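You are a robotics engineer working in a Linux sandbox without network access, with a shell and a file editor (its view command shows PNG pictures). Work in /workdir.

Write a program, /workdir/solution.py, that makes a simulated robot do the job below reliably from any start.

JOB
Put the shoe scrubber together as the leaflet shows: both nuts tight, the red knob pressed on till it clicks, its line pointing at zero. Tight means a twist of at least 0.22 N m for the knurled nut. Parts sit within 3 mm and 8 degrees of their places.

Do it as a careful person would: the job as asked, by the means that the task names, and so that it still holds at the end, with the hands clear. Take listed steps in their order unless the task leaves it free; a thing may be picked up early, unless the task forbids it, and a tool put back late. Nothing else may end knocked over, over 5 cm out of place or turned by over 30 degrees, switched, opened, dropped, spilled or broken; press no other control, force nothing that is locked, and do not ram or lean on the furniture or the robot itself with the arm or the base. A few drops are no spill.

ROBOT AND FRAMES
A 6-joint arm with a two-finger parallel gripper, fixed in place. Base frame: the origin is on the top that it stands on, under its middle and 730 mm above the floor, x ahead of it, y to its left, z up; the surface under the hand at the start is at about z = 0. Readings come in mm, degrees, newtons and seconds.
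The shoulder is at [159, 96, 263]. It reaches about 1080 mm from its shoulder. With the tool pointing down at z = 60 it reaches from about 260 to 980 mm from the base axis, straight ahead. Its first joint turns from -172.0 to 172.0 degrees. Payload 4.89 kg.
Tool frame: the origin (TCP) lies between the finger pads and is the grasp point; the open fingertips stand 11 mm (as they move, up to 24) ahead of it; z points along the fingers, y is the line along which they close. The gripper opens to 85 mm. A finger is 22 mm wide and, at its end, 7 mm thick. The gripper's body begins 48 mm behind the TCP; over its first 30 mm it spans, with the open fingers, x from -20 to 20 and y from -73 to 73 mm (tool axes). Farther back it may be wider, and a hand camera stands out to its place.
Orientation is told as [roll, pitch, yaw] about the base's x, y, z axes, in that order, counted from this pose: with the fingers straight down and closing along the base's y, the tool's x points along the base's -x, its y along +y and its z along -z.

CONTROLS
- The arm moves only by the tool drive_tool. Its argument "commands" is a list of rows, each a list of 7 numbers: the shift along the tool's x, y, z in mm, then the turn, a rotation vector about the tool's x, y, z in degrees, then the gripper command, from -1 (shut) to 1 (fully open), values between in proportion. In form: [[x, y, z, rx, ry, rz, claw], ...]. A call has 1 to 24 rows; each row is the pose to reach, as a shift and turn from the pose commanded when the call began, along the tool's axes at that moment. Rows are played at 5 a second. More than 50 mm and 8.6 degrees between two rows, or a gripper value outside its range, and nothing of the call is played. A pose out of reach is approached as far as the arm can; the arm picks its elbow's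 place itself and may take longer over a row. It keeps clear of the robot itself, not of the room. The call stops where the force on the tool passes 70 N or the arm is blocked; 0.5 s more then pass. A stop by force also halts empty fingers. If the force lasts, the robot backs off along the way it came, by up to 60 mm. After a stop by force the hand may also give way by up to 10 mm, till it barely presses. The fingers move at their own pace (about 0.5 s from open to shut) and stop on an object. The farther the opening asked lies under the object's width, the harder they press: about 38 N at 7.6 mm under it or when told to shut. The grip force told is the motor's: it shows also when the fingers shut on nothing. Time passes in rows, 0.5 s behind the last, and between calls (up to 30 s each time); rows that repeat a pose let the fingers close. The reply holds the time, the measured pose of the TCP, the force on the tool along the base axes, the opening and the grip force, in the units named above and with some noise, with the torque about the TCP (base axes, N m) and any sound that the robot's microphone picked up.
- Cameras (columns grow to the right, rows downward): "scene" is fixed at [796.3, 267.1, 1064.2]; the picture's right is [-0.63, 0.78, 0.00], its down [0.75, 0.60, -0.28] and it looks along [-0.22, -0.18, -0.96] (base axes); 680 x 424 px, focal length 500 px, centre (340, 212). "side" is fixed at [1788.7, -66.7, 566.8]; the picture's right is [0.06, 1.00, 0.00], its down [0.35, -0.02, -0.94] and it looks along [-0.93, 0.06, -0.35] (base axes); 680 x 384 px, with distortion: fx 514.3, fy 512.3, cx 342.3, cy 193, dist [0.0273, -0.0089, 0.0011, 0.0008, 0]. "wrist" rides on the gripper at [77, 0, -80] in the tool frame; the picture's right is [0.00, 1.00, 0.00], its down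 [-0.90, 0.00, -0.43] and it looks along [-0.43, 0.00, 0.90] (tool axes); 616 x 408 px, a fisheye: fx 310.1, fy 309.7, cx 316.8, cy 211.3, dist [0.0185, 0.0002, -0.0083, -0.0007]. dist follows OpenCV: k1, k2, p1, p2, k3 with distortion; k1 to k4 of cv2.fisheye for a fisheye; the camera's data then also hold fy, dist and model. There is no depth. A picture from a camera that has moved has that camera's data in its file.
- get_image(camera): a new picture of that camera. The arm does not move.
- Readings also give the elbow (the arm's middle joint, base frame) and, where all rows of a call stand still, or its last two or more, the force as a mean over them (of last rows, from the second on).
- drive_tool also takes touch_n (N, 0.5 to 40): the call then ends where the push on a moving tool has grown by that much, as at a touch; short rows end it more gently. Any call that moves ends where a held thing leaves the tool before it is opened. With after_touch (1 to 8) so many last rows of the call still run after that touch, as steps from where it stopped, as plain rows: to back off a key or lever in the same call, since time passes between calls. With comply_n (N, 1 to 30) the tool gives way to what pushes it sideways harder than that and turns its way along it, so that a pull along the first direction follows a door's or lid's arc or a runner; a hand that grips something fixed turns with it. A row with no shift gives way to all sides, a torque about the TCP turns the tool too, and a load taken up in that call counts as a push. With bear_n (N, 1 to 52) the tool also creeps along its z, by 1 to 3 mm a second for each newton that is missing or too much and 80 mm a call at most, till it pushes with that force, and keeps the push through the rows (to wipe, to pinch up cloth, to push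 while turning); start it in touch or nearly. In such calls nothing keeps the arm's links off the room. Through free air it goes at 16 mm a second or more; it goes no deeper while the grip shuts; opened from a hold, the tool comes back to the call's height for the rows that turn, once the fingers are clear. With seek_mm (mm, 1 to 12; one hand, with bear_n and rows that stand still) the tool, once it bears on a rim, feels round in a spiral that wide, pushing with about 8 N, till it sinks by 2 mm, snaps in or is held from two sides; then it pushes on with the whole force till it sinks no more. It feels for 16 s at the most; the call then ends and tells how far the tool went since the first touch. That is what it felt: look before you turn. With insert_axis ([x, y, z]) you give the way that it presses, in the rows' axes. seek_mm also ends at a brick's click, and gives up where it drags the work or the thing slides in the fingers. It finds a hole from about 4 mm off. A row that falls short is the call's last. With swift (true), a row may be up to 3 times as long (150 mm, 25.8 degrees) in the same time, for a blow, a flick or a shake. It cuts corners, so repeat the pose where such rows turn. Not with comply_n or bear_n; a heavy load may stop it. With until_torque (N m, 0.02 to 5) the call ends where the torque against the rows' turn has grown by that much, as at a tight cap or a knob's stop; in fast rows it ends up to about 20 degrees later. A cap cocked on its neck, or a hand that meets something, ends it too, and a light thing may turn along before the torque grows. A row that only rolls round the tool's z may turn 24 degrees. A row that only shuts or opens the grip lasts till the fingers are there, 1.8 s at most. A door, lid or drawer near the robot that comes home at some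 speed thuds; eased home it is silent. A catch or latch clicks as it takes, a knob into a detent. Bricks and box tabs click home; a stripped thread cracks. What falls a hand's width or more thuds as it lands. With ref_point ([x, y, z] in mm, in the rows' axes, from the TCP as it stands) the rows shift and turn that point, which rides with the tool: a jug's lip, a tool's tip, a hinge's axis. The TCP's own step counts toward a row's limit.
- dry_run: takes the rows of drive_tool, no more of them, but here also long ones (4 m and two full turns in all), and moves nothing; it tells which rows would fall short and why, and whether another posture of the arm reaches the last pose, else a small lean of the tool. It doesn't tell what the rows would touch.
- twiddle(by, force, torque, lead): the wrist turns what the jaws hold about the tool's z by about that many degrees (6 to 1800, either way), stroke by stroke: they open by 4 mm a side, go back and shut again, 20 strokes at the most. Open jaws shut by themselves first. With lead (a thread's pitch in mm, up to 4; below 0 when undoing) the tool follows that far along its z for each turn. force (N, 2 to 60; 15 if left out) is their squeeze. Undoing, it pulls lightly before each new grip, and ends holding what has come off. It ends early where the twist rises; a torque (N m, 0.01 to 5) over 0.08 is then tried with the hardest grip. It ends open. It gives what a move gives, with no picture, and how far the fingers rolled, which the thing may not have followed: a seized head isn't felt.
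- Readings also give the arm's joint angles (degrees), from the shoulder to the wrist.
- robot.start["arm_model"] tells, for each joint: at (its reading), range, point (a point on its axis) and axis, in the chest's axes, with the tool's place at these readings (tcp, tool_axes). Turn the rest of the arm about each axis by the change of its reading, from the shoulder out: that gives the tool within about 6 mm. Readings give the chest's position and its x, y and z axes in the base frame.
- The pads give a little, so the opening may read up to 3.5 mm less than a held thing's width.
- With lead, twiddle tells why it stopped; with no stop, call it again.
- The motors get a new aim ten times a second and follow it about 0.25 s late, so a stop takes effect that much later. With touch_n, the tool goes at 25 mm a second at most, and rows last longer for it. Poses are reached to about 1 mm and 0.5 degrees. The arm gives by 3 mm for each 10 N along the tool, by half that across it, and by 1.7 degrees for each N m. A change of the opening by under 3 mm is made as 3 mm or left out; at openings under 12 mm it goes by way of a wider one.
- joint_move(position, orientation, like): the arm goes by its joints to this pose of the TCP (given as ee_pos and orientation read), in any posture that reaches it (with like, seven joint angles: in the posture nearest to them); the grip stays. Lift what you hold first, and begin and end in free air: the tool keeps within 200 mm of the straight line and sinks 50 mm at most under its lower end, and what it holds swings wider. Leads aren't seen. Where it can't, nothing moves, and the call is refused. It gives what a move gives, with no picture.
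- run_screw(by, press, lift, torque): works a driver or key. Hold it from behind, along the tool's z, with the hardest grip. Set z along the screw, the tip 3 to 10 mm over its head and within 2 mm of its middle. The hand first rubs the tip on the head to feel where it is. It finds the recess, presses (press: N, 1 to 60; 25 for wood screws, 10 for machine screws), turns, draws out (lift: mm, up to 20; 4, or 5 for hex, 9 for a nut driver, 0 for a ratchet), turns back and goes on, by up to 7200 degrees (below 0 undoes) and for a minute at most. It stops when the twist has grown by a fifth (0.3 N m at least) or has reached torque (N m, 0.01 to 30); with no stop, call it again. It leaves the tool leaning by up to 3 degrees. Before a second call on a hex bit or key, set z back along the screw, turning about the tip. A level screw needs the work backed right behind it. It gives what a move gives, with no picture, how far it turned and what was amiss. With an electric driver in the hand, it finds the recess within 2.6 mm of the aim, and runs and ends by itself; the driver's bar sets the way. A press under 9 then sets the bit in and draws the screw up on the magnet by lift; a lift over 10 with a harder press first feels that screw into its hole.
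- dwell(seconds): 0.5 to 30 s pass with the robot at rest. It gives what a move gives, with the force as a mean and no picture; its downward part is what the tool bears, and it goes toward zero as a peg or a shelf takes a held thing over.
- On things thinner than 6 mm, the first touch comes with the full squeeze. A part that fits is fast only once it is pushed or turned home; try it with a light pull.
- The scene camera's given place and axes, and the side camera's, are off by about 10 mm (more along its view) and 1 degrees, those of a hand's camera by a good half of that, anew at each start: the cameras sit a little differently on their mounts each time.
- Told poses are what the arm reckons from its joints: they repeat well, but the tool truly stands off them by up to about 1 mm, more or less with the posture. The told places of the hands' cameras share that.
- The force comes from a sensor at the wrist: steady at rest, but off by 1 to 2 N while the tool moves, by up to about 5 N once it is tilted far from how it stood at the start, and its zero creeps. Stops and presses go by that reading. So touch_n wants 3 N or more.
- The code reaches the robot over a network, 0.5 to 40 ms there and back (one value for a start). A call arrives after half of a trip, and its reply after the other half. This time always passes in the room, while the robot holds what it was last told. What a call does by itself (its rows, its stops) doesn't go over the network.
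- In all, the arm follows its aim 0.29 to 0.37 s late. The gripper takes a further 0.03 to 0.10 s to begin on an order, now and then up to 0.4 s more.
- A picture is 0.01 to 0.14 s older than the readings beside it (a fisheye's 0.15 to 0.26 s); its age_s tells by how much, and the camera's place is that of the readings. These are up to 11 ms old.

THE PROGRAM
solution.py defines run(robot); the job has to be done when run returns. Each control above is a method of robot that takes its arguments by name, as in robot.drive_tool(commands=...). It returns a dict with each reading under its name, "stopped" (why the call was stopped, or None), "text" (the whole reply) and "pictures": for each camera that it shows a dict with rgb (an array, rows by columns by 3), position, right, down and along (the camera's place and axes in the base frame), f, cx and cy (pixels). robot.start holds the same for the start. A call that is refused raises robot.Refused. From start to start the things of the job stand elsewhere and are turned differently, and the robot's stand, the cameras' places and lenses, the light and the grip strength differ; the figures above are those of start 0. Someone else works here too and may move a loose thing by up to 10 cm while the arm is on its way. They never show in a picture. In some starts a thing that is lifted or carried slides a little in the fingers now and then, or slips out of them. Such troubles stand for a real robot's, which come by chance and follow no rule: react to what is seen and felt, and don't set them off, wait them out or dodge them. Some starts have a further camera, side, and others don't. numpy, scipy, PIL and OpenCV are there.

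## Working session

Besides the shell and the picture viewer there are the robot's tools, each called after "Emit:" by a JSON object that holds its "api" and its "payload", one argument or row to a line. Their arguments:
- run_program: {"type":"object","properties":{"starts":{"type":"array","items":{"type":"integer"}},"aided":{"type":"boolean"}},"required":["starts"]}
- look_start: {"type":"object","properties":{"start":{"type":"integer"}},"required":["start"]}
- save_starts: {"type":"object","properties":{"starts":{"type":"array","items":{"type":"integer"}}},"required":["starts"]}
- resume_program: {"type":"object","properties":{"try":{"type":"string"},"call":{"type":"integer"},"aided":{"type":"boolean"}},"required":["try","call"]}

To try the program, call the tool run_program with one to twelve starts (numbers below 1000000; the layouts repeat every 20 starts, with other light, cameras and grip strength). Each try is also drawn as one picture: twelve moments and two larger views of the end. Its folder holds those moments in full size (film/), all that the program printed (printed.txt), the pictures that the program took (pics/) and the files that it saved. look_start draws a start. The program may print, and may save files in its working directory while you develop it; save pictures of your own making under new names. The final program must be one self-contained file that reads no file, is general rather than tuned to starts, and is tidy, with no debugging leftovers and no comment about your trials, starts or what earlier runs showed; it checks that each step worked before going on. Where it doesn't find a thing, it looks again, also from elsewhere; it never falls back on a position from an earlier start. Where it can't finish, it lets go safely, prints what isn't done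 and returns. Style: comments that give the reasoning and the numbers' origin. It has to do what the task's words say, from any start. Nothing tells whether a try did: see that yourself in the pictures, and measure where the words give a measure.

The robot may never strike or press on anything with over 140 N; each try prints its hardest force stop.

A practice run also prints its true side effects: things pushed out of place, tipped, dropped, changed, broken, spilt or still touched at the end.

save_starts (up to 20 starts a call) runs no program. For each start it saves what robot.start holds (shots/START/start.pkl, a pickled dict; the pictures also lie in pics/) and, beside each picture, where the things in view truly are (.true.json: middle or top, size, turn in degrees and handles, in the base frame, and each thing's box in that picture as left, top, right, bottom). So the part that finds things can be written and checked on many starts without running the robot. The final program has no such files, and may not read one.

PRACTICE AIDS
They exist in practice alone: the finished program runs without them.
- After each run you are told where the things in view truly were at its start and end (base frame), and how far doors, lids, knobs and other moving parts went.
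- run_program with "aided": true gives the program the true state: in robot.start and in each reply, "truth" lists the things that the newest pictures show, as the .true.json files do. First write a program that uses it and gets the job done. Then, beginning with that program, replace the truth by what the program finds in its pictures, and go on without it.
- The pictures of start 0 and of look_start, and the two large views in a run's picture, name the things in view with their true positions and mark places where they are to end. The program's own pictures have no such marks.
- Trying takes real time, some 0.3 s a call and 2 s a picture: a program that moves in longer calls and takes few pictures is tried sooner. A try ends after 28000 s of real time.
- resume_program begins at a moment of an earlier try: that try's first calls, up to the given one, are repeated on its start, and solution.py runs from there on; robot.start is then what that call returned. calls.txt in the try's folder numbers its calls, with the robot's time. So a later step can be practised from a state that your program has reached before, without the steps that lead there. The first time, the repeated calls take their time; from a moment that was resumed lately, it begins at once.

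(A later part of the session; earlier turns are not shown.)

```bash
cd /workdir; cat src/c_fit.py src/d_models.py
```

```text
# ------------------------------------------------------------------ fitting edges
# An edge model is a table with one row a sample: point (3), direction along the
# edge (3), direction out of the surface (3) and what is expected across it.

# Inside is darker, brighter, redder, bluer or just different; a bright line; a dark dot.
DARK, BRIGHT, REDDER, BLUER, ANY, LINE, DOT = range(7)


def edge_rows(points, along, out, kind):
    points = np.atleast_2d(np.asarray(points, float))
    return np.hstack([points, np.broadcast_to(along, points.shape), np.broadcast_to(out, points.shape),
                      np.full((len(points), 1), kind)])


def circle(radius, z, kind, count=36, at=(0, 0), hole=False):
    angle = (np.arange(count) + 0.5) * 2 * np.pi / count
    out = np.stack([np.cos(angle), np.sin(angle), 0 * angle], 1)
    return edge_rows(out * radius + [at[0], at[1], z], np.cross(UP, out), -out if hole else out, kind)


def line(start, end, out, kind, count):
    start, end = np.array(start, float), np.array(end, float)
    share = (np.arange(count)[:, None] + 0.5) / count
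    return edge_rows(start + (end - start) * share, (end - start) / np.linalg.norm(end - start), out, kind)


def rectangle(x0, x1, y0, y1, z, kind, counts, inset=0.0, hole=False):
    s = -1 if hole else 1
    return np.vstack([line([x0 + inset, y0, z], [x1 - inset, y0, z], [0, -s, 0], kind, counts[0]),
                      line([x0 + inset, y1, z], [x1 - inset, y1, z], [0, s, 0], kind, counts[0]),
                      line([x0, y0 + inset, z], [x0, y1 - inset, z], [-s, 0, 0], kind, counts[1]),
                      line([x1, y0 + inset, z], [x1, y1 - inset, z], [s, 0, 0], kind, counts[1])])


def facing(edges, eye):
    """Whether the wall under each sample is turned toward the eye."""
    return ((eye - edges[:, :3]) * edges[:, 6:9]).sum(1) > 0


def outline(edges, foot, eye):
    """Outline of a wall whose top edge is given: its foot where the wall is seen, else its top."""
    edges = edges.copy()
    edges[facing(edges, eye), 2] = foot
    return edges


def hidden_by_drum(points, eye, at, radius, z0, z1):
    """Whether an upright cylinder stands between the eye and the points."""
    way = points - eye
    drop = np.minimum(way[:, 2], -1e-6)
    enter, leave = np.clip((z1 - eye[2]) / drop, 0, 1), np.clip((z0 - eye[2]) / drop, 0, 1)
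    level = way[:, :2]
    share = np.clip(level @ (np.asarray(at) - eye[:2]) / ((level ** 2).sum(1) + 1e-9), enter, leave)
    return (leave > enter) & (np.linalg.norm(eye[:2] + level * share[:, None] - at, axis=1) < radius)


def edge_profiles(view, frame, edges, reach):
    """Strength of each sample's edge at half-pixel steps across it."""
    points = apply(frame, edges[:, :3])
    uv = view.project(points)
    along = view.project(points + 0.5 * edges[:, 3:6] @ frame[:3, :3].T) - uv
    along /= np.linalg.norm(along, axis=1, keepdims=True) + 1e-9
    across = np.stack([-along[:, 1], along[:, 0]], 1)
    out = view.project(points + 0.5 * edges[:, 6:9] @ frame[:3, :3].T) - uv
    across *= np.where((across * out).sum(1) < 0, -1, 1)[:, None]
    steps = np.arange(-2 * int(reach) - 5, 2 * int(reach) + 6) / 2
    row = uv[:, None] + across[:, None] * steps[:, None]
    colour = sum(view.sample(row + side * along[:, None]) for side in (-1, 0, 1)) / 3
    # The logarithm makes an edge on a black part count like one on a white part.
    level = np.log(np.maximum(colour, 0) + 25)
    gain = 1 / (colour.mean((1, 2), keepdims=True) + 25)
    slope = (colour[:, 5:-3] - colour[:, 3:-5]) * gain
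    grey = slope.mean(2)
    ridge = (level[:, 4:-4] - (level[:, :-8] + level[:, 8:]) / 2).mean(2)
    red = slope[..., 1:].mean(2) - slope[..., 0]
    blue = slope[..., 0] - slope[..., 2]
    kind = edges[:, 9, None]
    strength = np.select([kind == DARK, kind == BRIGHT, kind == REDDER, kind == BLUER, kind == LINE, kind == DOT],
                         [grey, -grey, red, blue, ridge, -ridge], np.sqrt((slope ** 2).mean(2)))
    return uv, across, steps[4:-4], strength


def find_edges(view, frame, edges, reach):
    """For each sample: the pixel of the edge near it, the direction across, and its strength."""
    uv, across, steps, strength = edge_profiles(view, frame, edges, reach)
    middle = strength[:, 1:-1]
    peaks = (middle >= strength[:, :-2]) & (middle > strength[:, 2:])
    merit = np.where(peaks, middle, 0) * np.exp(-0.7 * (steps[1:-1] / reach) ** 2)
    best = merit.argmax(1)
    n = np.arange(len(uv))
    before, top, after = strength[n, best], strength[n, best + 1], strength[n, best + 2]
    shift = np.clip(0.5 * (before - after) / np.minimum(before - 2 * top + after, -1e-9), -0.5, 0.5)
    offset = steps[best + 1] + shift / 2
    return uv + across * offset[:, None], across, np.where(merit[n, best] > 0, top, 0)


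class Fit:
    """A fitted pose, the share of the model's edges found on it and how many were in sight."""

    def __init__(self, frame, share, count):
        self.frame, self.share, self.count = frame, share, count
        self.at, self.yaw = frame[:3, 3], yaw_of(frame)


def fit_edges(views, model, frame, leeway, reaches=(4, 3, 2, 2), anchor=None):
    """Move a model's frame till its edges lie on those of the pictures.

    model(eye) gives the edges seen from a point of its frame. leeway tells how
    far each of the six ways may plausibly differ from the anchor.
    """
    anchor = frame if anchor is None else anchor
    stiffness = 1 / np.maximum(np.asarray(leeway, float), 1e-3)
    share, count = 0.0, 0
    for reach in reaches:
        found = []
        for view in views:
            edges = model(apply(inverse(frame), view.eye))
            edges = edges[view.sees(apply(frame, edges[:, :3]))]
            if len(edges):
                found.append((view, edges[:, :3], *find_edges(view, frame, edges, reach)))
        if not found:
            return Fit(frame, 0.0, 0)
        strength = np.concatenate([f[4] for f in found])

        def misses(trial):
            return np.concatenate([((view.project(apply(trial, points)) - uv) * across).sum(1)
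                                   for view, points, uv, across, _ in found])

        for _ in range(3):
            miss = misses(frame)
            slopes = np.stack([misses(nudged(frame, 0.01 * way)) - miss for way in np.eye(6)], 1) / 0.01
            # Neighbouring samples err alike, so each counts as good to a pixel only.
            weight = np.clip(strength / 0.06, 0, 1) ** 2 / (1 + (miss / (0.3 * reach)) ** 2) ** 2
            normal = slopes.T @ (slopes * weight[:, None]) + np.diag(stiffness ** 2)
            pull = slopes.T @ (miss * weight) + stiffness ** 2 * difference(anchor, frame)
            frame = nudged(frame, -np.linalg.solve(normal, pull))
        # Grain makes peaks of about 0.015; a true edge stands out from that.
        share, count = float(np.mean((np.abs(misses(frame)) < 0.9) & (strength > 0.025))), len(strength)
    return Fit(frame, share, count)


def edges_as_seen(view, model, frame):
    """A fitted model's edges, moved onto those of the picture. From this close, no model is exact to a pixel."""
    edges = model(apply(inverse(frame), view.eye))
    edges = edges[view.sees(apply(frame, edges[:, :3]))]
    uv, across, strength = find_edges(view, frame, edges, 2)
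    here = view.project(apply(frame, edges[:, :3]))
    millimetre_out = view.project(apply(frame, edges[:, :3] + edges[:, 6:9])) - here
    edges[:, :3] += edges[:, 6:9] * (((uv - here) * across).sum(1) / (millimetre_out * across).sum(1))[:, None]
    return edges[strength > 0.04]


def square_turn(views, frame):
    """By how much a square hole is turned from a frame's axes: the commonest direction of its edges.

    Both edges of its chamfer run alike, so it does not matter which of them catches the light.
    """
    angles, weights = [], []
    for view in views:
        rgb, seen, points = view.flatten(frame, 12, 12, 0.25)
        level = cv2.GaussianBlur(np.log(np.maximum(rgb, 0) + 25), (0, 0), 2.5)
        along_y, along_x = np.gradient(level, axis=(0, 1))
        near_hole = seen & (np.linalg.norm(points - frame[:3, 3], axis=-1) < 10.5)
        doubled = ((along_x + 1j * along_y) ** 2).sum(-1)[near_hole]
        angles.append(np.degrees(np.angle(doubled)) / 2)
        weights.append(np.abs(doubled))
    turns = np.arange(-45, 45, 0.25)
    votes, _ = np.histogram(wrap(np.concatenate(angles), 90), np.r_[turns, 45] - 0.125, weights=np.concatenate(weights))
    return turns[(np.exp(-0.5 * (wrap(turns[:, None] - turns, 90) / 5) ** 2) @ votes).argmax()]


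def line_turn(view, frame):
    """By how much the knob's white line is turned from a frame's y: the way to the pale spots on its red face."""
    rgb, _, points = view.flatten(frame, 13, 13, 0.25)
    spots = apply(inverse(frame), points) @ [1, 1j, 0]
    face = np.abs(spots) < 12
    pale = rgb[face][:, 1:].sum(1) / (rgb[face][:, 0] + 8)
    red, white = np.percentile(pale, [50, 99])
    return wrap(np.degrees(np.angle(ramp(pale, (red + white) / 2, white + 0.01) @ spots[face])) - 90)

# ------------------------------------------------------------------ the scrubber's shapes
# Measured on the parts. The base's frame lies on the table under its middle, x toward
# the teal panel, y toward the guard's channel. A part's frame lies in the middle of its top.

BASE_HALF, PANEL_Z, DECK_Z = (160.0, 85.0), 57.5, 58.0
SPINDLES = ((-100.0, -14.0), (30.0, -14.0))
SPINDLE_HALF, SHOULDER_Z, SPINDLE_TOP = 6.0, 146.0, 164.0
RING, RING_TOP = (124.0, 42.0), 70.0
CHANNEL, CHANNEL_TOP = (-35.0, 62.0), 74.0
KNOB_PIN, KNOB_PIN_TOP, KNOB_TOP = (124.0, -40.0), 70.0, 80.0
NUT_TOP, THREAD_PITCH, NUT_TURNS = 172.0, 1.25, 6
GUARD_HALF, GUARD_HEIGHT = 99.5, 110.0
HUB = 15.0  # radius of a collar's or disc's hub


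def base_edges(eye, stacks=(DECK_Z, DECK_Z), guard=False):
    """Edges of the base that stay in sight when its spindles are stacked to these heights."""
    pin = np.array([*KNOB_PIN, PANEL_Z])
    drain = [[-35.2 + 6 * i, -58 + 6 * j, DECK_Z] for i in (-1, 0, 1) for j in (-1, 0, 1)]
    parts = [outline(circle(25.5, RING_TOP, DARK, 40, RING), PANEL_Z, eye),
             outline(circle(21.3, RING_TOP - 1.5, DARK, 40, RING, hole=True), PANEL_Z, eye),
             outline(rectangle(-140.3, 70.3, 54.5, 69.4, CHANNEL_TOP, DARK, (30, 4), 2), DECK_Z, eye),
             outline(circle(7.8, 59.0, ANY, 16, KNOB_PIN), PANEL_Z, eye),
             edge_rows(drain, [1, 0, 0], [0, 1, 0], DOT), edge_rows(drain, [0, 1, 0], [1, 0, 0], DOT),
             line(pin + [0, 18.5, 0], pin + [0, 21.5, 0], [1, 0, 0], LINE, 3)]
    for (x, y), top in zip(SPINDLES, stacks):
        for i, j in ((1, 1), (1, -1), (-1, 1), (-1, -1)):
            corner = np.array([x + i * SPINDLE_HALF, y + j * SPINDLE_HALF])
            if top < 130 and ((eye[:2] - corner) * [i, j] > 0).any():
                count = int(140 - top) // 6 + 2
                parts.append(line([*corner, top + 4], [*corner, SHOULDER_Z - 5], [i, -j, 0], ANY, count))
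    edges = np.vstack(parts)
    hidden = np.zeros(len(edges), bool)
    for at, top in zip(SPINDLES, stacks):
        off_spindle = np.linalg.norm(edges[:, :2] - at, axis=1) > 12
        hidden |= off_spindle & hidden_by_drum(edges[:, :3], eye, at, 10, DECK_Z, SPINDLE_TOP + 8)
        if top > DECK_Z:
            hidden |= hidden_by_drum(edges[:, :3], eye, at, 44 if top > 80 else 27, DECK_Z, top - 2)
    if guard:
        hidden |= crosses_box(eye, edges[:, :3], [-137, 58, CHANNEL_TOP], [67, 66, 172])
    return edges[~hidden]


def square_hole(half, kind):
    return rectangle(-half, half, -half, half, 0, kind, (8, 8), 1.0, hole=True)


def collar_edges(eye):
    flange = outline(circle(24.8, -13.2, DARK, 36), -14.3, eye)
    return np.vstack([square_hole(6.9, ANY), circle(14.4, 0, ANY, 24),
                      flange[~hidden_by_drum(flange[:, :3], eye, (0, 0), HUB + 1, -13, 0)]])


def disc_edges(eye):
    core = circle(22, -13, BRIGHT, 20)
    return np.vstack([square_hole(6.5, BRIGHT), circle(HUB, 0, ANY, 28),
                      core[~hidden_by_drum(core[:, :3], eye, (0, 0), HUB + 1, -13, 0)]])


def nut_edges(eye):
    return np.vstack([circle(8, 0, REDDER, 32), circle(15, -0.5, ANY, 20)])


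def knob_edges(eye):
    """The knob's white line runs from its middle toward its y."""
    rim, face = circle(15.4, -1.5, REDDER, 40), circle(14.1, 0, ANY, 32)
    round_edges = np.vstack([rim[~facing(rim, eye)], face[facing(face, eye)]])
    return np.vstack([round_edges[(round_edges[:, 1] < 0) | (np.abs(round_edges[:, 0]) > 3)],
                      line([-1.3, 3.5, 0], [-1.3, 14, 0], [-1, 0, 0], BRIGHT, 10),
                      line([1.3, 3.5, 0], [1.3, 14, 0], [1, 0, 0], BRIGHT, 10),
                      line([-0.6, 2.2, 0], [0.6, 2.2, 0], [0, -1, 0], BRIGHT, 2)])


def cup_edges(eye):
    return np.vstack([circle(20.8, -0.7, ANY, 40), circle(18.4, -0.7, BRIGHT, 40, hole=True)])


def guard_edges(eye):
    """The guard's top runs along its x. A side that is turned to the eye shows the face below instead."""
    top = rectangle(-GUARD_HALF, GUARD_HALF, -1.9, 1.9, 0, BLUER, (30, 4), 0.8)
    ends = [line([x, 0, -8], [x, 0, -85], [np.sign(x), 0, 0], BLUER, 8) for x in (-GUARD_HALF, GUARD_HALF)]
    steep = abs(eye[1]) < 0.25 * eye[2]
    top = top[steep | ~facing(top, eye)]
    return top if abs(eye[1]) < 20 else np.vstack([top, *ends])
```

```bash
cd /workdir; cat src/e_find.py src/f_arm.py
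```

```text
# ------------------------------------------------------------------ finding things by their colours

def ramp(value, low, high):
    return np.clip((value - low) / (high - low), 0, 1)


# How much a pixel is of each colour, from u = log(red / green) and v = log(green / blue), which do not
# change with the light. As (u, v), blue is (-0.45, -0.6), teal (-0.45, -0.07), yellow (0.2, 1.2), the cup's
# orange (0.4, 0.3) to (0.9, 1), red (0.9, 0) and the wood (0.2, 0.3). Colour casts shift these by about 0.05.
TINTS = {'blue': lambda u, v: ramp(-v, 0.2, 0.38) * ramp(-u, 0.05, 0.2),
         'teal': lambda u, v: ramp(-u, 0.13, 0.27) * ramp(v - 0.4 * u, -0.04, 0.03),
         'yellow': lambda u, v: ramp(v, 0.5, 0.8) * ramp(u, 0.46, 0.36),
         'warm': lambda u, v: ramp(u, 0.27, 0.38),
         'red': lambda u, v: ramp(u, 0.33, 0.55) * ramp(v, 0.36, 0.24),
         'grey': lambda u, v: ramp(np.hypot(u, v), 0.26, 0.14),
         'wood': lambda u, v: ramp(u, 0.06, 0.14) * ramp(v, 0.12, 0.2),
         'cool': lambda u, v: np.clip(-u - v, 0, 0.3)}


class Chart:
    """A view's colours, laid out on level planes around a point. Heights count from that point's."""

    def __init__(self, view, centre, reach, cell=2.5):
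        self.view, self.centre, self.reach, self.cell = view, np.asarray(centre, float), reach, cell
        self.planes = {}

    def layer(self, tint, z):
        """A tint, or the logarithm of the 'light', on a plane, and which of its cells are seen."""
        if z not in self.planes:
            rgb, seen, _ = self.view.flatten(pose(self.centre + z * UP), self.reach, self.reach, self.cell)
            self.planes[z] = cv2.split(np.log(np.maximum(rgb, 0) + 8)), seen
        (red, green, blue), seen = self.planes[z]
        values = (red + green + blue) / 3 if tint == 'light' else TINTS[tint](red - green, green - blue)
        return values, seen.astype(np.float32)

    def points(self, rows, columns, z):
        return self.centre + np.stack([columns, rows, 0 * rows], -1) * self.cell + [-self.reach, -self.reach, z]

    def mean(self, tint, z, kernel, power=1, needed=0.8):
        """Mean of a tint under a kernel, for each place of it; NaN where too little is seen."""
        values, seen = self.layer(tint, z)
        kernel = kernel.astype(np.float32) / kernel.sum()
        total, share = (cv2.filter2D(layer, -1, kernel, borderType=cv2.BORDER_CONSTANT)
                        for layer in (values ** power * seen, seen))
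        return total / np.where(share > needed, share, np.nan)

    def offsets(self, reach):
        steps = np.arange(-int(reach / self.cell), int(reach / self.cell) + 1) * self.cell
        return np.meshgrid(steps, steps)

    def ring(self, tint, z, inner, outer, power=1):
        radius = np.hypot(*self.offsets(outer))
        return self.mean(tint, z, (radius >= inner) & (radius <= outer), power, 0.5 if inner > 15 else 0.8)

    def unevenness(self, z, inner, outer):
        variance = self.ring('light', z, inner, outer, 2) - self.ring('light', z, inner, outer) ** 2
        return np.sqrt(np.maximum(variance, 0))

    def peaks(self, score, z, least):
        """(score, point) of the local bests, best first."""
        score = np.nan_to_num(score).astype(np.float32)
        best = (score >= cv2.dilate(score, np.ones((int(50 / self.cell) | 1,) * 2))) & (score > least)
        return sorted(zip(score[best].tolist(), self.points(*np.nonzero(best), z)), key=lambda peak: -peak[0])


# Each score is a product of conditions, and near 1 where the part stands.

def coloured_disc_score(tint):
    def score(chart):
        return (chart.ring(tint, 26, 9, 19) * ramp(chart.ring(tint, 14, 25, 38), 0.1, 1)
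                * (1 - chart.ring(tint, 8, 47, 56)))
    return score


def white_disc_score(chart):
    """A bright core with a dark hole, among grey bristles."""
    core = chart.ring('light', 24, 10, 18)
    return (np.tanh((core - chart.ring('light', 14, 27, 38) - chart.unevenness(14, 27, 38) / 2).clip(0) / 0.2)
            * np.tanh((core - chart.ring('light', 30, 0, 5)).clip(0) / 0.25)
            * chart.ring('grey', 24, 0, 20) * ramp(chart.ring('grey', 14, 25, 36), 0.2, 0.7)
            * ramp(chart.unevenness(24, 10, 18), 0.45, 0.15))


def collar_score(chart):
    """A dark patch, as dark toward its rim as within, on an even ground."""
    ground = chart.ring('light', 2, 30, 37) - chart.unevenness(2, 30, 37) / 2
    patch = np.maximum(chart.ring('light', 6, 17, 23), chart.ring('light', 14, 0, 14))
    return (np.tanh((ground - patch).clip(0) / 0.25) * chart.ring('grey', 10, 0, 21)
            * ramp(chart.ring('red', 24, 0, 14), 0.08, 0.01) * ramp(chart.unevenness(10, 8, 21), 0.45, 0.2))


def nut_score(chart):
    """A red cap on a dark body."""
    body = chart.ring('light', 22, 11, 15.5)
    return (ramp(chart.ring('red', 24, 0, 6), 0.05, 1) * ramp(chart.ring('red', 24, 11.5, 16), 0.5, 0)
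            * np.tanh((chart.ring('light', 2, 27, 34) - body).clip(0) / 0.3))


def knob_score(chart):
    return ramp(chart.ring('red', 22, 0, 14), 0.4, 0.95) * ramp(chart.ring('red', 12, 24, 32), 0.5, 0)


def cup_score(chart):
    """A warm patch that takes in both the cup's mouth and its foot; the knob is too small for that."""
    return (ramp(chart.ring('warm', 48, 0, 21), 0.4, 1) * ramp(chart.ring('warm', 4, 0, 19), 0.4, 1)
            * (1 - chart.ring('warm', 26, 36, 44)))


def search_base(view, centre, reach):
    """(score, frame) of the base: a teal panel and a teal rim around a deck that is not teal."""
    chart = Chart(view, [*centre[:2], 0], reach, 5.0)
    teal, seen = chart.layer('teal', PANEL_Z)
    east, north = chart.offsets(230)
    best = (0.0, upright(*centre[:2], 0))
    for yaw in range(0, 360, 4):
        cos, sin, _ = heading(yaw)
        x, y = east * cos + north * sin, north * cos - east * sin
        beyond = np.maximum(np.abs(x) - BASE_HALF[0], np.abs(y) - BASE_HALF[1])
        zones = ((0.6, (beyond < -3) & (x > 84)), (0.4, (beyond < 0) & (beyond > -9) & (x < 84)),
                 (-0.8, (beyond < -16) & (x < 68)), (-0.4, (beyond > 15) & (beyond < 40)))
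        kernel = sum(weight * zone / zone.sum() for weight, zone in zones).astype(np.float32)
        score = cv2.filter2D(teal * seen, -1, kernel, borderType=cv2.BORDER_CONSTANT)
        cell = np.unravel_index(score.argmax(), score.shape)
        if score[cell] > best[0]:
            best = (float(score[cell]), upright(*chart.points(*cell, 0), yaw))
    return best


def search_guard(charts, z):
    """Likely (score, frame) of the guard's top: lines as long as it, bluer in each chart than what lies beyond."""
    first = charts[0]
    east, north = first.offsets(first.reach)
    layers = []
    for chart in charts:
        # The base and the blue discs are bluish too, but far more so than the clear guard.
        foreign = np.maximum(chart.layer('teal', z)[0], chart.layer('blue', z)[0])
        layers.append(np.dstack([*chart.layer('cool', z), cv2.dilate(cv2.blur(foreign, (3, 3)), np.ones((7, 7)))]))
    along = np.arange(-50, 51) * first.cell
    kernel = (np.abs(along) < GUARD_HALF) * first.cell / (2 * GUARD_HALF)
    kernel -= (np.abs(along) > GUARD_HALF + 3) * kernel.max()
    lines = []
    for yaw in range(180):
        frame = upright(*(first.centre + z * UP), yaw)
        cos, sin, _ = heading(yaw)
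        where = [((offset + first.reach) / first.cell).astype(np.float32)
                 for offset in (east * cos - north * sin, east * sin + north * cos)]
        contrasts = []
        for chart, layer in zip(charts, layers):
            cool, seen, foreign = cv2.split(cv2.remap(layer, *where, cv2.INTER_LINEAR))
            far_side = north > apply(inverse(frame), chart.view.eye)[1]
            beyond = np.where(far_side, np.roll(cool, -3, 0), np.roll(cool, 3, 0))
            contrast = np.tanh((cool - beyond).clip(0) / 0.08) * ramp(foreign, 0.9, 0.6)
            contrasts.append(np.where(seen > 0.99, contrast, 0.3))
        score = cv2.filter2D(np.min(contrasts, 0), -1, kernel[None], borderType=cv2.BORDER_CONSTANT)
        lines += [(float(score[cell]), frame @ upright(east[cell], north[cell], 0))
                  for cell in enumerate(score.argmax(1)) if score[cell] > 0.45]
    distinct = []
    for score, frame in sorted(lines, key=lambda found: -found[0]):
        steps = [np.abs(difference(other, frame)) for _, other in distinct]
        if len(distinct) < 6 and all(step[1] > 12 or 12 < step[5] < 168 for step in steps):
            distinct.append((score, frame))
    return distinct


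# ------------------------------------------------------------------ the arm

FINGERS_DOWN = np.diag([-1.0, 1.0, -1.0])
TRAVEL_Z = 235.0  # TCP height at which a hanging disc passes 20 mm over the nuts
# From the robot's arm_model: first axis, shoulder height, the two links, the wrist's
# offsets across and along the arm's plane, and the length from the wrist to the TCP.
AXIS = np.array([60.0, 0.0, 0.0])
SHOULDER_HEIGHT, UPPER_ARM, FOREARM = 263.0, 425.0, 392.0
WRIST_ACROSS, WRIST_ALONG, HAND = 133.8, 100.0, 242.0
# The elbow's range of 2 to 164 degrees as a distance from the shoulder, the nearest that the
# wrist may come to the arm's column, and the last joint's range, each with a little to spare.
SPAN, NEAREST_WRIST, LAST_JOINT = (155.0, 808.0), 195.0, 172.0
# With the first joint turned farther right than this, the arm comes close to the mast on the robot's stand.
MAST_AT = -113.0
# A wall may stand close behind the robot, so the elbow swings back hardly beyond the
# shoulder's housing, unless the work itself lies too near for that.
ELBOW_ROOM = 40.0
# Close to the column, the robot keeps these corners of the hand camera and of the gripper out of its shoulder.
SHOULDER_RADIUS = 72.0
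HAND_CORNERS = [[x, side * y, z] for side in (-1, 1)
                for x, y, z in ((100, 40, -62), (100, 40, -110), (0, 92, -30), (0, 92, -80))]


def hand_pose(position, yaw, lean=0.0):
    """Fingers down; the camera sits opposite to heading(yaw). A positive lean lowers the camera's side."""
    return pose(position, rot('z', yaw) @ FINGERS_DOWN @ rot('y', -lean))


class Posture:
    """How the arm stands for a tool pose: its first and last joint, and where wrist and elbow are."""

    def __init__(self, tool):
        wrist = tool[:3, 3] - HAND * tool[:3, 2]
        radius = max(apart(wrist, AXIS), WRIST_ACROSS + 1)
        self.first = bearing_of(wrist) - np.degrees(np.arcsin(WRIST_ACROSS / radius))
        ahead, across = heading(self.first), heading(self.first + 90)
        # The wrist's middle link is square to the fingers and lies in the arm's plane.
        link = (tool[:3, 2] @ ahead) * UP - tool[2, 2] * ahead
        link /= np.linalg.norm(link)
        self.last = np.degrees(np.arctan2(link @ tool[:3, 1], -link @ tool[:3, 0]))
        shoulder = AXIS + SHOULDER_HEIGHT * UP
        forearm_end = wrist - WRIST_ALONG * link - WRIST_ACROSS * across - shoulder
        span = np.linalg.norm(forearm_end)
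        bend = np.arccos(min((UPPER_ARM ** 2 + span ** 2 - FOREARM ** 2) / (2 * UPPER_ARM * span), 1))
        self.elbow_back = -UPPER_ARM * np.cos(np.arctan2(forearm_end[2], forearm_end @ ahead) + bend)
        corners = apply(tool, HAND_CORNERS) - shoulder
        shoulder_gap = np.hypot(corners @ ahead, corners[:, 2]).min() - SHOULDER_RADIUS
        # How far the arm is from being too stretched or too folded, and from any limit at all.
        self.outward = SPAN[1] - span
        self.inward = min(span - SPAN[0], radius - NEAREST_WRIST, shoulder_gap)
        self.spare = min(self.outward, self.inward, LAST_JOINT - abs(self.last), self.first - MAST_AT)


def bearing_of(point):
    return np.degrees(np.arctan2(point[1], point[0] - AXIS[0]))


def reachable(tool, margin=0.0):
    """Whether the arm gets there with some room to spare, in mm and degrees."""
    return Posture(tool).spare >= margin


def within_reach(tool, elbow_room=np.inf):
    """The pose, drawn toward or away from the arm's column as far as the elbow needs."""
    tool = tool.copy()
    for _ in range(150):
        arm = Posture(tool)
        if arm.outward < 5:
            tool[:3, 3] -= heading(arm.first) * min(6 - arm.outward, 20)
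        elif arm.inward < 3 or arm.elbow_back > elbow_room:
            tool[:3, 3] += 2 * heading(bearing_of(tool[:3, 3] - HAND * tool[:3, 2]))
        else:
            break
    return tool


def raised(frame, height):
    return pose(frame[:3, 3] + height * UP, frame[:3, :3])


def at_height(frame, z):
    return raised(frame, z - frame[2, 3])


def backed(tool, distance):
    return nudged(tool, [0, 0, -distance, 0, 0, 0])


def between(start, end, share):
    """A pose part of the way. A long way is an arc about the column, which keeps the arm from folding up."""
    def angles(tool):
        # The yaw is counted so that it never winds past the last joint's ends.
        result, arm = Rotation.from_matrix(tool[:3, :3] @ FINGERS_DOWN).as_euler('ZYX', degrees=True), Posture(tool)
        result[0] = arm.first - arm.last + wrap(result[0] - arm.first + arm.last)
        return result

    def mix(measure):
        return measure(start) + (measure(end) - measure(start)) * share

    at, matrix = mix(lambda tool: tool[:3, 3]), rot('ZYX', mix(angles)) @ FINGERS_DOWN
    if apart(start[:3, 3], end[:3, 3]) < 80:
        # Above the work there is room to swerve, where a turn would swing the hand into the shoulder.
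        return within_reach(pose(at, matrix)) if at[2] > TRAVEL_Z - 15 else pose(at, matrix)
    bearing, radius = mix(lambda tool: np.array([bearing_of(tool[:3, 3]), apart(tool[:3, 3], AXIS)]))
    return within_reach(pose(AXIS + radius * heading(bearing) + at[2] * UP, matrix))


def route(waypoints, step):
    """Poses along the legs, about a step apart and within a row's limits of 50 mm and 8.6 degrees."""
    poses = []
    for start, end in zip(waypoints, waypoints[1:]):
        whole = difference(start, end)
        count = int(max(np.linalg.norm(whole[:3]) / step, np.linalg.norm(whole[3:]) / 7.5)) + 1
        while True:
            leg = [start, *[between(start, end, share) for share in np.arange(1, count) / count], end]
            sizes = np.linalg.norm(np.reshape([difference(p, q) for p, q in zip(leg, leg[1:])], (-1, 2, 3)), axis=2)
            if count > 90 or (sizes < [48, 8.4]).all():
                break
            count += count // 6 + 1
        poses += leg[1:]
    return poses


def hand_points(opening):
    """Points all over the pads, knuckles, body and camera, in the tool's axes."""
    tip, inner = tip_reach(opening), opening / 2
    boxes = [([-11, inner, tip - 37], [11, inner + 9, tip]), ([-11, -inner - 9, tip - 37], [11, -inner, tip]),
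             ([-20, inner - 5, -78], [20, inner + 31, tip - 37]), ([-20, -inner - 31, -78], [20, 5 - inner, tip - 37]),
             ([-20, -45, -78], [20, 45, -48]), ([-42, -45, -140], [42, 45, -78]), ([30, -40, -110], [100, 40, -62])]
    grids = [np.meshgrid(*[np.linspace(a, b, int((b - a) / 14) + 2) for a, b in zip(low, high)]) for low, high in boxes]
    return np.vstack([np.stack(grid, -1).reshape(-1, 3) for grid in grids])


class Block:
    """Room taken from the table up to a height: a rectangle about a frame, widened by a radius."""

    def __init__(self, frame, top, radius=0.0, half=(0.0, 0.0)):
        self.to_own, self.top = inverse(upright(*frame[:2, 3], 0, yaw_of(frame))), top
        self.radius, self.half = radius, np.array(half)

    def distance(self, points):
        beside = np.maximum(np.abs(apply(self.to_own, points)[..., :2]) - self.half, 0)
        level, above = np.linalg.norm(beside, axis=-1) - self.radius, points[..., 2] - self.top
        return np.where((level > 0) & (above > 0), np.hypot(level, above), np.maximum(level, above))


def clearance(tool, points, blocks):
    """Least distance of points in the tool's axes from the blocks, as far as it is under 50 mm."""
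    points = apply(tool, points)
    reach = np.linalg.norm(points[:, :2] - tool[:2, 3], axis=1).max() + 50
    near = [block for block in blocks if block.distance(tool[:3, 3] * [1, 1, 0]) < reach]
    return min([50, *[block.distance(points).min() for block in near]])


class Trouble(Exception):
    """A step went wrong in a way that another attempt may mend."""


class Arm:
    """The robot's controls, with rows worked out from the measured pose."""

    def __init__(self, robot):
        self.robot = robot
        self.claw = 1.0
        self.mount = np.zeros(6)
        self.gripped = None  # the opening on the part that is held
        self.heard = ''
        self.longest_step = 40.0
        self.read(robot.start)

    def read(self, reply):
        self.tool = pose(reply['ee_pos'], rot('xyz', reply['orientation']) @ FINGERS_DOWN)
        self.at = self.tool[:3, 3]
        self.opening = reply['width']
        self.force = np.array(reply.get('mean force', reply['force']), float)
        self.twist = reply['wrist_torque'][2]
        self.stopped = reply['stopped']
        self.heard += str(reply.get('heard', ''))
        if self.gripped is not None and self.opening < max(self.gripped - 8, 1.5):
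            self.gripped = None
            raise Trouble('the part slipped out of the fingers')

    def rows(self, poses):
        return [[*map(float, difference(self.tool, p)), self.claw] for p in poses]

    def play(self, poses, **options):
        self.read(self.robot.drive_tool(commands=self.rows(poses), **options))

    def move(self, *waypoints, step=40.0, hold=0, **options):
        """Go through the poses and rest for some rows; false if something stopped the hand."""
        poses = route([self.tool, *waypoints], min(step, self.longest_step))
        while poses:
            # 20 rows turn less than a half circle, and leave room for the resting rows.
            batch, poses = poses[:20], poses[20:]
            self.play(batch + batch[-1:] * (0 if poses else hold), **options)
            if self.stopped:
                return False
        return True

    def travel(self, *waypoints, step=40.0, hold=3):
        """Go through free air. Where the arm is held up, it goes a little way back as it came."""
        start, target = self.tool, waypoints[-1]
        free = self.move(*waypoints, step=step, hold=hold)
        # Having borne a load, the arm may stand some millimetres beside its aim.
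        if free and 3 < np.linalg.norm(self.at - target[:3, 3]) < 25:
            free = self.move(target, step=10, hold=hold)
        if not free:
            # Something unseen stands about, so from now on the arm goes at 50 mm a second at most.
            self.longest_step = 10.0
        if not free or np.linalg.norm(self.at - target[:3, 3]) > 8:
            way = [start, *route([start, *waypoints], 40)]
            here = max(np.argmin([np.linalg.norm(difference(self.tool, tool)) for tool in way]), 1)
            self.move(*way[max(here - 3, 0):here][::-1], step=20)
            raise Trouble('the arm was held up on its way')

    def can_follow(self, waypoints):
        """Asks the robot, which also knows its own stand."""
        poses = [self.tool]
        for start, end in zip([self.tool, *waypoints], waypoints):
            leg = route([start, end], 40)
            poses += leg[::-max(len(leg) // 4, 1)][::-1]
        return 'fall short' not in self.robot.dry_run(commands=self.rows(poses[1:][-24:]))['text']

    def settle(self, target):
        """Close the gap left by a long move. The motors aim in steps of about 1.1 mm and 0.5 degrees."""
        for _ in range(3):
            gap = difference(self.tool, target)
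            if apart(self.at, target[:3, 3]) < 0.7 and abs(gap[2]) < 1 and np.abs(gap[3:]).max() < 0.45:
                break
            self.move(target, hold=2)

    def aim_opening(self, width):
        self.claw = float(np.clip(width / 42.5 - 1, -1, 1))

    def set_opening(self, width):
        self.aim_opening(width)
        self.play([self.tool] * 4)

    def grip(self, width):
        """Shut the fingers on a thing of this width. The pads give, so the opening may read 3.5 mm less."""
        self.set_opening(0)
        if not max(width - 4, 1.5) < self.opening < width + 2.5:
            raise Trouble(f'the fingers shut to {self.opening} mm instead of {width}')
        self.gripped = self.opening

    def release(self, width):
        self.gripped = None
        self.aim_opening(width)
        # A pressing arm is sprung by about 1 mm for each 2 N, which would else stay in its aim.
        self.play([raised(self.tool, max(self.force[2] - 6, 0) / 2)] * 4)

    def twiddle(self, angle, torque, lead):
        """Spin a nut with a light squeeze, and return how far the fingers rolled."""
        reply = self.robot.twiddle(by=angle, force=15, torque=torque, lead=lead)
        self.read(reply)
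        self.aim_opening(self.opening)
        return abs(reply.get('fingers rolled', 0.0))

    def look_at_scene(self):
        return View(self.robot.get_image(camera='scene')['pictures']['scene'])

    def look(self):
        picture = self.robot.get_image(camera='wrist')['pictures']['wrist']
        return View(picture, self.tool, self.opening, self.mount)
```

```bash
cd /workdir; cat src/g_bench.py
```

```text
# ------------------------------------------------------------------ what stands where

LEAFLET_TOP = 265.0  # the tallest thing on the table
SURVEY_Z = LEAFLET_TOP + 65  # the shut fingertips pass 40 mm over it
TRAY_RIM = 12.0
GUARD_SAG = 40.0  # how much lower the guard hangs if it slides to the fingertips and swings by 8 degrees


class Unfinished(Exception):
    """The job cannot go on."""


class Kind:
    """A sort of part. It is gripped at a width, to a depth under its top, and fits again after each period."""

    def __init__(self, name, edges, score, radius, height, width, depth, period=None):
        self.name, self.edges, self.score = name, edges, score
        self.radius, self.height, self.width, self.depth, self.period = radius, height, width, depth, period
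        self.square_hole = period == 90


# A hub is gripped to 2 mm above the flange under it.
COLLAR = Kind('seal collar', collar_edges, collar_score, 25, 14, 30, 9.5, 90)
BLUE = Kind('blue brush disc', disc_edges, coloured_disc_score('blue'), 41, 26, 30, 10.5, 90)
YELLOW = Kind('yellow brush disc', disc_edges, coloured_disc_score('yellow'), 41, 26, 30, 10.5, 90)
WHITE = Kind('white brush disc', disc_edges, white_disc_score, 41, 26, 30, 10.5, 90)
NUT = Kind('knurled nut', nut_edges, nut_score, 17, 22, 34, 11)
KNOB = Kind('speed knob', knob_edges, knob_score, 16, 20, 32, 11, 360)
CUP = Kind('soap cup', cup_edges, cup_score, 21, 46, 42, 18)
GUARD = Kind('splash guard', guard_edges, None, 2, GUARD_HEIGHT, 4, 25, 180)
# Where two kinds seem to stand in one place, the one with the more telling colours is right.
ROUND_KINDS = (BLUE, YELLOW, CUP, KNOB, NUT, WHITE, COLLAR)


class Part:
    def __init__(self, kind, frame, score=1.0, views=()):
        self.kind, self.frame, self.score, self.views = kind, frame, score, list(views)

    @property
    def at(self):
        return self.frame[:3, 3]

    def block(self):
        return Block(self.frame, self.at[2], self.kind.radius, (GUARD_HALF if self.kind is GUARD else 0, 0))


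def fit_part(kind, views, frame, leeway, reaches=(5, 4, 3, 2)):
    """The best fit of a part whose turn is not yet known. leeway is that of its shifts and tilts."""
    if kind.square_hole:
        for _ in range(2):
            turned = frame @ upright(0, 0, 0, square_turn(views, frame))
            fit = fit_edges(views, kind.edges, turned, [*leeway, 0.1], reaches)
            frame = fit.frame
        return fit
    turns, play = range(0, 360, 15) if kind is KNOB else [0], 6 if kind.period else 0.01
    fits = [fit_edges(views, kind.edges, frame @ upright(0, 0, 0, turn), [*leeway, play], reaches) for turn in turns]
    return max(fits, key=lambda fit: fit.share)


def fit_near(kind, views, point):
    """Fit a part near a point from the colour search, which is good to 2 mm as a rule, and else to 6."""
    for shift in ([0, 0, 0], [4, 0, 0], [-4, 0, 0], [0, 4, 0], [0, -4, 0]):
        fit = fit_part(kind, views, pose(point + shift), [3, 3, 3, 0.01, 0.01], (3, 2, 2))
        if fit.share > 0.45:
            break
    return fit


class Load:
    """A part in the fingers. Later pictures are held against the one taken when it was gripped."""

    def __init__(self, part, view):
        self.kind = kind = part.kind
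        # The fingers centre the part, and straighten it if it lay aslant.
        leeway = [2, 2, 0.05, *[0.05 + tilt_of(part.frame) / 2] * 2]
        shifts = (0, -3, 3, -6, 6) if kind is GUARD else (0,)
        fits = {x: fit_part(kind, [view], part.frame @ upright(x, 0, 0), leeway, (6, 4, 3, 2)) for x in shifts}
        fit = fits[max(shifts, key=lambda x: fits[x].share - 0.02 * abs(x))]
        log('gripped', difference(part.frame, fit.frame), round(fit.share, 2), TRUTH(kind, fit))  # DEV
        if fit.share < 0.35:
            raise Trouble(f'the {kind.name} is not in the fingers as it should be')
        self.edges = edges_as_seen(view, kind.edges, fit.frame)
        self.edges_frame = self.held = inverse(view.tool) @ fit.frame
        self.hole_turns = [0.0]

    def follow(self, view):
        """Update `held`, the part's frame in the tool's: it may have slid down or swung between the pads."""
        kind = self.kind
        if kind is GUARD:
            # It is seen edge on, which shows neither a slide nor a swing.
            starts, leeway = [view.tool @ self.edges_frame], [2, 2, 0.05, 0.05, 0.05, 3]
        else:
            pads = pose([0, 0, tip_reach(kind.width) - kind.depth / 2])
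            swings = [nudged(pads, [0, 0, 0, 0, angle, 0]) @ inverse(pads) for angle in (0, -10, 10)]
            starts = [raised(view.tool @ swing @ self.edges_frame, -drop)
                      for drop in (0, 3, 6, 9, -3, -6) for swing in swings]
            leeway = [3, 3, 3, 5, 5, 3 if kind is KNOB else 0.1]
        fits = [fit_edges([view], lambda eye: self.edges, start, leeway, (6, 4, 3, 2)) for start in starts]
        fit = max(fits, key=lambda fit: fit.share + 0.15 * (fit is fits[0]))
        log('held', difference(starts[0], fit.frame), round(fit.share, 2), round(fits[0].share, 2), TRUTH(kind, fit))  # DEV
        if fit.share < 0.4:
            if kind is GUARD:
                return
            raise Trouble(f'the {kind.name} sits badly in the fingers')
        self.edges_frame = self.held = inverse(view.tool) @ fit.frame
        if kind.square_hole:
            # The light on the hole's chamfer changes as the hand turns, so its turn is taken from three pictures.
            self.hole_turns.append(square_turn([view], fit.frame))
            self.held = self.held @ upright(0, 0, 0, np.median(self.hole_turns[-3:]))
        elif kind is KNOB:
            # Its rim looks the same at any turn, and nothing but its line shows how it will click on.
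            self.held = self.held @ upright(0, 0, 0, line_turn(view, fit.frame))

    def underside(self):
        """Points along the part's lower edge, in the tool's axes."""
        if self.kind is GUARD:
            z = -GUARD_HEIGHT - GUARD_SAG
            return apply(self.held, np.linspace([-GUARD_HALF, 0, z], [GUARD_HALF, 0, z], 15))
        return apply(self.held, circle(self.kind.radius, -self.kind.height, ANY, 16)[:, :3])


def facing_yaw(point):
    """The hand's yaw with the last joint in the middle of its range."""
    return Posture(hand_pose(point, 0)).first


def at_radius(point, low, high):
    """The point on the table, moved toward or away from the arm's column till it lies between two radii."""
    radius = apart(point, AXIS)
    return AXIS + (np.array([*point[:2], 0]) - AXIS) * np.clip(radius, low, high) / radius


class Bench:
    """What is known of the table, the looking that keeps it up to date, and the ways across it."""

    def __init__(self, arm):
        self.arm = arm
        self.base = None
        self.stacks = [DECK_Z, DECK_Z]
        self.guard_in = False
        self.loose = []
        self.load = None
        self.table = np.zeros((0, 2), np.float32)

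    # ---- moving about

    def blocks(self, without=None, spindle=None, deck=True):
        """All that the hand has to keep clear of, but for the part, spindle or deck that it works on."""
        blocks = [part.block() for part in self.loose if part is not without]
        blocks.append(Block(self.base, CHANNEL_TOP if deck else 0, 0, BASE_HALF))
        for index, (at, top) in enumerate(zip(SPINDLES, self.stacks)):
            if index != spindle:
                frame = self.base @ upright(*at, 0)
                blocks += [Block(frame, top, WHITE.radius), Block(frame, NUT_TOP, NUT.radius if top > 140 else 9)]
        if self.guard_in:
            blocks.append(Block(self.base @ upright(*CHANNEL, 0), DECK_Z + GUARD_HEIGHT, 3, (GUARD_HALF, 0)))
        return blocks

    def beside_base(self, point):
        """Level distance from the base; zero over it."""
        return Block(self.base, np.inf, 0, BASE_HALF).distance(point)

    def body(self):
        """Points all over the hand and what it carries, in the tool's axes. Empty fingers may be about to open."""
        other = self.load.underside() if self.load else hand_points(42.5 * (self.arm.claw + 1))
        return np.vstack([hand_points(self.arm.opening), other])

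    def hang(self, tool):
        """How far the hand or its load reaches below the TCP."""
        return -(self.body() @ tool[2, :3]).min()

    def climb(self, tool, height):
        """Waypoints from a pose up to a height.

        Over the base the way is as straight up as the reach allows, for the leaflet may stand close by.
        Elsewhere it slants outward, which keeps the elbow forward, as soon as it is clear of what lies around.
        """
        top = at_height(tool, max(height, tool[2, 3]))
        if self.beside_base(tool[:3, 3]) < 20:
            return [within_reach(at_height(tool, z)) for z in [*np.arange(tool[2, 3] + 36, top[2, 3], 36), top[2, 3]]]
        top, points, blocks = within_reach(top, ELBOW_ROOM), self.body(), self.blocks()
        for z in [*np.arange(tool[2, 3], top[2, 3], 20), top[2, 3]]:
            corner = within_reach(at_height(tool, z))
            if all(clearance(way, points, blocks) > 15 for way in [corner, *route([corner, top], 20)]):
                break
        return [corner, top]

    def way_to(self, target, height=None):
        """Waypoints up, across and down; high enough to pass over the nuts unless a height is given."""
        height = height or max(TRAVEL_Z, NUT_TOP + 20 + self.hang(target))
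        return [*self.climb(self.arm.tool, height), *self.climb(target, height)[::-1], target]

    def steer(self, *waypoints):
        """Within 15 mm of anything the hand goes slowly and stops at a touch; a knock at full speed reaches 140 N."""
        arm, points, blocks = self.arm, self.body(), self.blocks()
        way = [arm.tool, *route([arm.tool, *waypoints], 40)]
        near = [clearance(tool, points, blocks) < 15 for tool in way]
        for slow, legs in groupby(range(1, len(way)), key=lambda leg: near[leg - 1] or near[leg]):
            poses = [way[leg] for leg in legs]
            if not slow:
                arm.travel(*poses)
            elif not arm.move(*poses, step=5, hold=2, touch_n=15):
                raise Trouble('the hand met something on its way')

    def go(self, target, height=None):
        self.steer(*self.way_to(target, height))

    def go_up(self):
        self.steer(*self.climb(self.arm.tool, TRAVEL_Z))

    def look_from(self, tool, height=None):
        self.go(tool, height)
        return self.arm.look()

    def look_down_on(self, spot, aside=0.0):
        """A picture from above a spot. Over a near one the hand leans inward, which keeps the elbow forward."""
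        # At 290 mm the camera, which sits behind the fingers, is still clear of the arm's column.
        spot = at_radius(spot, 290, 1000)
        first = facing_yaw(spot)
        turn_back = np.clip(first, MAST_AT + 20, -MAST_AT - 20) - first
        spot = AXIS + apart(spot, AXIS) * heading(bearing_of(spot) + turn_back)
        at = spot + aside * heading(facing_yaw(spot) + 90)
        for lean in (0, -8, -16, -24):
            tool = hand_pose(at, facing_yaw(spot), lean)
            tool = at_height(tool, SURVEY_Z + max(self.hang(tool) - 40, 0))
            if Posture(tool).elbow_back < ELBOW_ROOM:
                break
        return self.look_from(within_reach(tool, ELBOW_ROOM), tool[2, 3])

    # ---- the base

    def base_model(self, cover=None):
        """The base's edges, less those that a part covers."""
        def edges(eye):
            found = base_edges(eye, self.stacks, self.guard_in)
            if cover is None:
                return found
            kind, own = cover.kind, inverse(self.base) @ cover.frame
            if kind is GUARD:
                to_guard = inverse(own)
                hidden = crosses_box(apply(to_guard, eye), apply(to_guard, found[:, :3]),
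                                     [-GUARD_HALF - 1, -3, -GUARD_HEIGHT], [GUARD_HALF + 1, 3, 0])
            else:
                x, y, top = own[:3, 3]
                wide_to = top - (kind.height / 2 if kind.square_hole else 0)
                hidden = hidden_by_drum(found[:, :3], eye, (x, y), kind.radius + 3, top - kind.height, wide_to)
            return found[~hidden]
        return edges

    def fit_base(self, views, play=0.01):
        """The best fit near its last place, or near one from the colour search, which is good to 6 mm and 3 degrees."""
        guesses = [self.base] + [search_base(view, self.base[:3, 3], 350)[1] for view in views[:2]]
        starts = [nudged(guess, [x, y, 0, 0, 0, turn]) for guess in guesses for x, y, turn in
                  ((0, 0, 0), (5, 0, 0), (-5, 0, 0), (0, 5, 0), (0, -5, 0), (0, 0, 3), (0, 0, -3))]
        leeway = [8, 8, 1 + 8 * play, play, play, 4]
        return max((fit_edges(views, self.base_model(), start, leeway, (7, 5, 4, 3, 2)) for start in starts),
                   key=lambda fit: fit.share)

    def find_base(self):
        """Find the base roughly, in the scene camera's pictures or by sweeping the hand camera over the table."""
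        sweep = [AXIS + 520 * heading(bearing) for bearing in (0, 50, -50, 100, -100)]
        # Glare can wash out the teal, so each round looks from a little aside of the last.
        for spot, aside in zip([None, None, None, *sweep], cycle((0, 90, -90))):
            views = [self.arm.look_at_scene(), self.arm.look() if spot is None else self.look_down_on(spot)]
            _, self.base = max((search_base(view, view.at_height(view.eye + view.frame[:3, 2], 0), reach)
                                for view, reach in zip(views, (700, 450))), key=lambda found: found[0])
            # The camera's seat is not known yet, so the base may seem raised and tilted.
            fit = self.fit_base([self.look_down_on(self.base[:3, 3], aside)], play=1.0)
            log('find_base', fit.at, fit.yaw, fit.share, fit.count)  # DEV
            if fit.share > 0.5 and fit.count > 60:
                self.base = upright(*fit.at[:2], 0, fit.yaw)
                return
        raise Unfinished('the scrubber base was not found')

    def calibrate_camera(self):
        """Picture the base from all round, with turns, shifts and leans, and work out the camera's seat."""
        middle = at_radius(self.base[:3, 3], 380, 720)
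        yaw = facing_yaw(middle)
        # The elbow may swing as far as the work on the base will need anyway.
        room = max(ELBOW_ROOM, Posture(hand_pose(self.base[:3, 3] + TRAVEL_Z * UP, yaw)).elbow_back)
        stations = ((0, 0, 0, 0, 300), (-75, 0, 0, -50, 260), (-145, 15, 0, 0, 245), (-20, -18, 0, 0, 245),
                    (70, 18, 0, 50, 245), (145, 0, 0, 0, 260), (60, -10, 40, 0, 230))
        views = []
        for twist in (0, 12):
            for turn, lean, ahead, aside, z in stations:
                at = middle + ahead * heading(yaw) + aside * heading(yaw + 90) + z * UP
                self.arm.travel(within_reach(hand_pose(at, yaw + turn + twist, lean), room))
                views.append(self.arm.look())
            self.arm.mount, agreeing = calibrate(views)
            for view in views:
                view.remount(self.arm.mount)
            fit = self.fit_base(views)
            log('mount', self.arm.mount, agreeing, 'base', fit.at, fit.yaw, fit.share)  # DEV
            if agreeing > 200 and fit.share > 0.6:
                self.base = fit.frame
                return
        raise Trouble('the hand camera could not be calibrated')

    def follow_base(self, view, cover=None):
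        """Bring the base's place up to date from a close picture; it stands loose and may have shifted."""
        fit = fit_edges([view], self.base_model(cover), self.base, [1.5, 1.5, 0.3, 0.03, 0.03, 0.4])
        log('follow_base', difference(self.base, fit.frame)[[0, 1, 2, 5]], round(fit.share, 2), fit.count)  # DEV
        # A picture that shows only a few of its edges is no good for measuring, and proves less.
        if fit.share >= 0.5 and fit.count >= 25:
            self.base = upright(*fit.at, fit.yaw)
        elif fit.count >= 60 or (fit.count >= 6 and fit.share < 0.3):
            raise Trouble('the base is not where it was')

    def refind_base(self):
        for _ in range(2):
            fit = self.fit_base([self.look_down_on(self.base[:3, 3], aside) for aside in (-45, 45)])
            log('refind_base', fit.at, fit.yaw, fit.share, fit.count)  # DEV
            if fit.share > 0.5:
                self.base = upright(*fit.at, fit.yaw)
                return
            self.find_base()
        raise Unfinished('the scrubber base was lost from sight')

    # ---- the loose parts

    def may_lie_at(self, point, floor=0.0):
        """A loose part lies beside the base or, if it fell there, on the deck between the seats."""
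        if floor:
            seats = apply(self.base, [[*at, 0] for at in (*SPINDLES, RING, KNOB_PIN)])
            return self.beside_base(point) < 1 and min(apart(point, seat) for seat in seats) > 20
        return 150 < apart(point, AXIS) < 1060 and self.beside_base(point) > 8

    def survey(self, spot, floor):
        """The parts around a spot. Two pictures must agree, which rules out the leaflet's and the floor's shapes."""
        views = [self.look_down_on(spot, aside) for aside in (-45, 45)]
        charts = [Chart(view, [*spot[:2], floor], 260) for view in views]
        self.note_table(charts[0])
        seen = []
        for kind in ROUND_KINDS:
            # Parts stand on the table or, 4 mm higher, on a tray.
            for score, point in charts[0].peaks(np.minimum(*map(kind.score, charts)), kind.height + 2, 0.3):
                free = all(apart(point, part.at) > kind.radius + part.kind.radius - 10 for part in seen)
                if free and self.may_lie_at(point, floor):
                    fit = fit_near(kind, views, point)
                    log('  seen', kind.name, round(score, 2), point[:2], 'fit', fit.at, round(fit.share, 2), TRUTH(kind, fit))  # DEV
                    if fit.share > 0.4 and -4 < fit.at[2] - kind.height - floor < 12:
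                        seen.append(Part(kind, fit.frame, score * fit.share, views))
        guards = []
        for score, frame in [] if self.guard_in else search_guard(charts, GUARD_HEIGHT + 4):
            fit = fit_edges(views, guard_edges, frame, [5, 5, 3, 0.01, 0.01, 3], (5, 4, 3, 2))
            log('  seen guard', round(score, 2), 'fit', fit.at, round(fit.share, 2), TRUTH(GUARD, fit))  # DEV
            # Any straight edge gives half of the guard's; only the guard gives both sides and its ends.
            if fit.share > 0.63 and self.may_lie_at(fit.at, floor):
                guards.append(Part(GUARD, fit.frame, score * fit.share, views))
        seen += sorted(guards, key=lambda part: part.score)[-1:]
        self.loose = seen + [part for part in self.loose if (apart(part.at, spot) > 140 or floor)
                             and all(apart(part.at, other.at) > 30 for other in seen)]
        return seen

    def note_table(self, chart):
        """Add the wood in a chart to the table's outline. Specks and streaks on the floor do not count."""
        wood, seen = chart.layer('wood', -chart.centre[2])
        wood = (cv2.blur(wood * seen, (7, 7)) > 0.4).astype(np.uint8)
        wood = cv2.morphologyEx(wood, cv2.MORPH_OPEN, np.ones((int(70 / chart.cell),) * 2))
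        corners = apply(self.base, [[x * BASE_HALF[0], y * BASE_HALF[1], 0] for x in (-1, 1) for y in (-1, 1)])
        points = np.vstack([self.table, chart.points(*np.nonzero(wood), 0)[:, :2], corners[:, :2]])
        self.table = cv2.convexHull(points.astype(np.float32))[:, 0]

    def inside_table(self, point):
        return cv2.pointPolygonTest(self.table, (float(point[0]), float(point[1])), True)

    def over_table(self, spot):
        """The spot, drawn toward the base till the hand over it stays within the table, clear of any wall."""
        for share in np.linspace(0, 1, 40):
            nearer = spot + (self.base[:3, 3] - spot) * share
            if self.inside_table(nearer) > 120:
                break
        return nearer

    def spots_for(self, kind):
        """(spot, floor) to look for a part: where it was seen, where the scene camera suggests, then all round."""
        middle = self.base[:3, 3]
        yield from [(part.at, 0) for part in sorted(self.loose, key=lambda part: -part.score) if part.kind is kind]
        chart = Chart(self.arm.look_at_scene(), [*middle[:2], 0], 750)
        self.note_table(chart)

        def hints(sort):
            return [(score, point) for score, point in chart.peaks(sort.score(chart), 0, 0.4)
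                    if self.inside_table(point) > -100 and self.may_lie_at(point)]

        # Parts lie together, so a hint beside a brightly coloured part is the likelier one.
        coloured = [point for sort in (YELLOW, CUP, KNOB, NUT, BLUE) for _, point in hints(sort)]
        ranked = sorted(hints(kind) if kind.score else [],
                        key=lambda hint: -hint[0] - 0.15 * sum(apart(hint[1], point) < 170 for point in coloured))
        rings = [[middle + radius * heading(bearing) for bearing in range(0, 360, step)]
                 for radius, step in ((260, 45), (500, 30))]
        yield from [(self.over_table(spot), 0) for spot in [point for _, point in ranked[:3]] + coloured + rings[0]]
        yield middle, DECK_Z
        yield from [(self.over_table(spot), 0) for spot in rings[1]]

    def find(self, kind, false_finds):
        """A part of this kind. One that scores poorly, or has twice proved false, only if there is no other."""
        visited, doubtful = [], []
        for spot, floor in self.spots_for(kind):
            if floor or all(apart(spot, other) > 90 for other in visited):
                visited.append(spot)
                try:
                    found = [part for part in self.survey(spot, floor) if part.kind is kind]
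                except Trouble:
                    continue
                for part in sorted(found, key=lambda part: apart(part.at, spot) / 1000 - part.score):
                    if part.score > 0.35 and sum(apart(part.at, place) < 10 for place in false_finds) < 2:
                        return part
                    doubtful.append(part)
        if not doubtful:
            raise Unfinished(f'no {kind.name} was found')
        return max(doubtful, key=lambda part: part.score)
```

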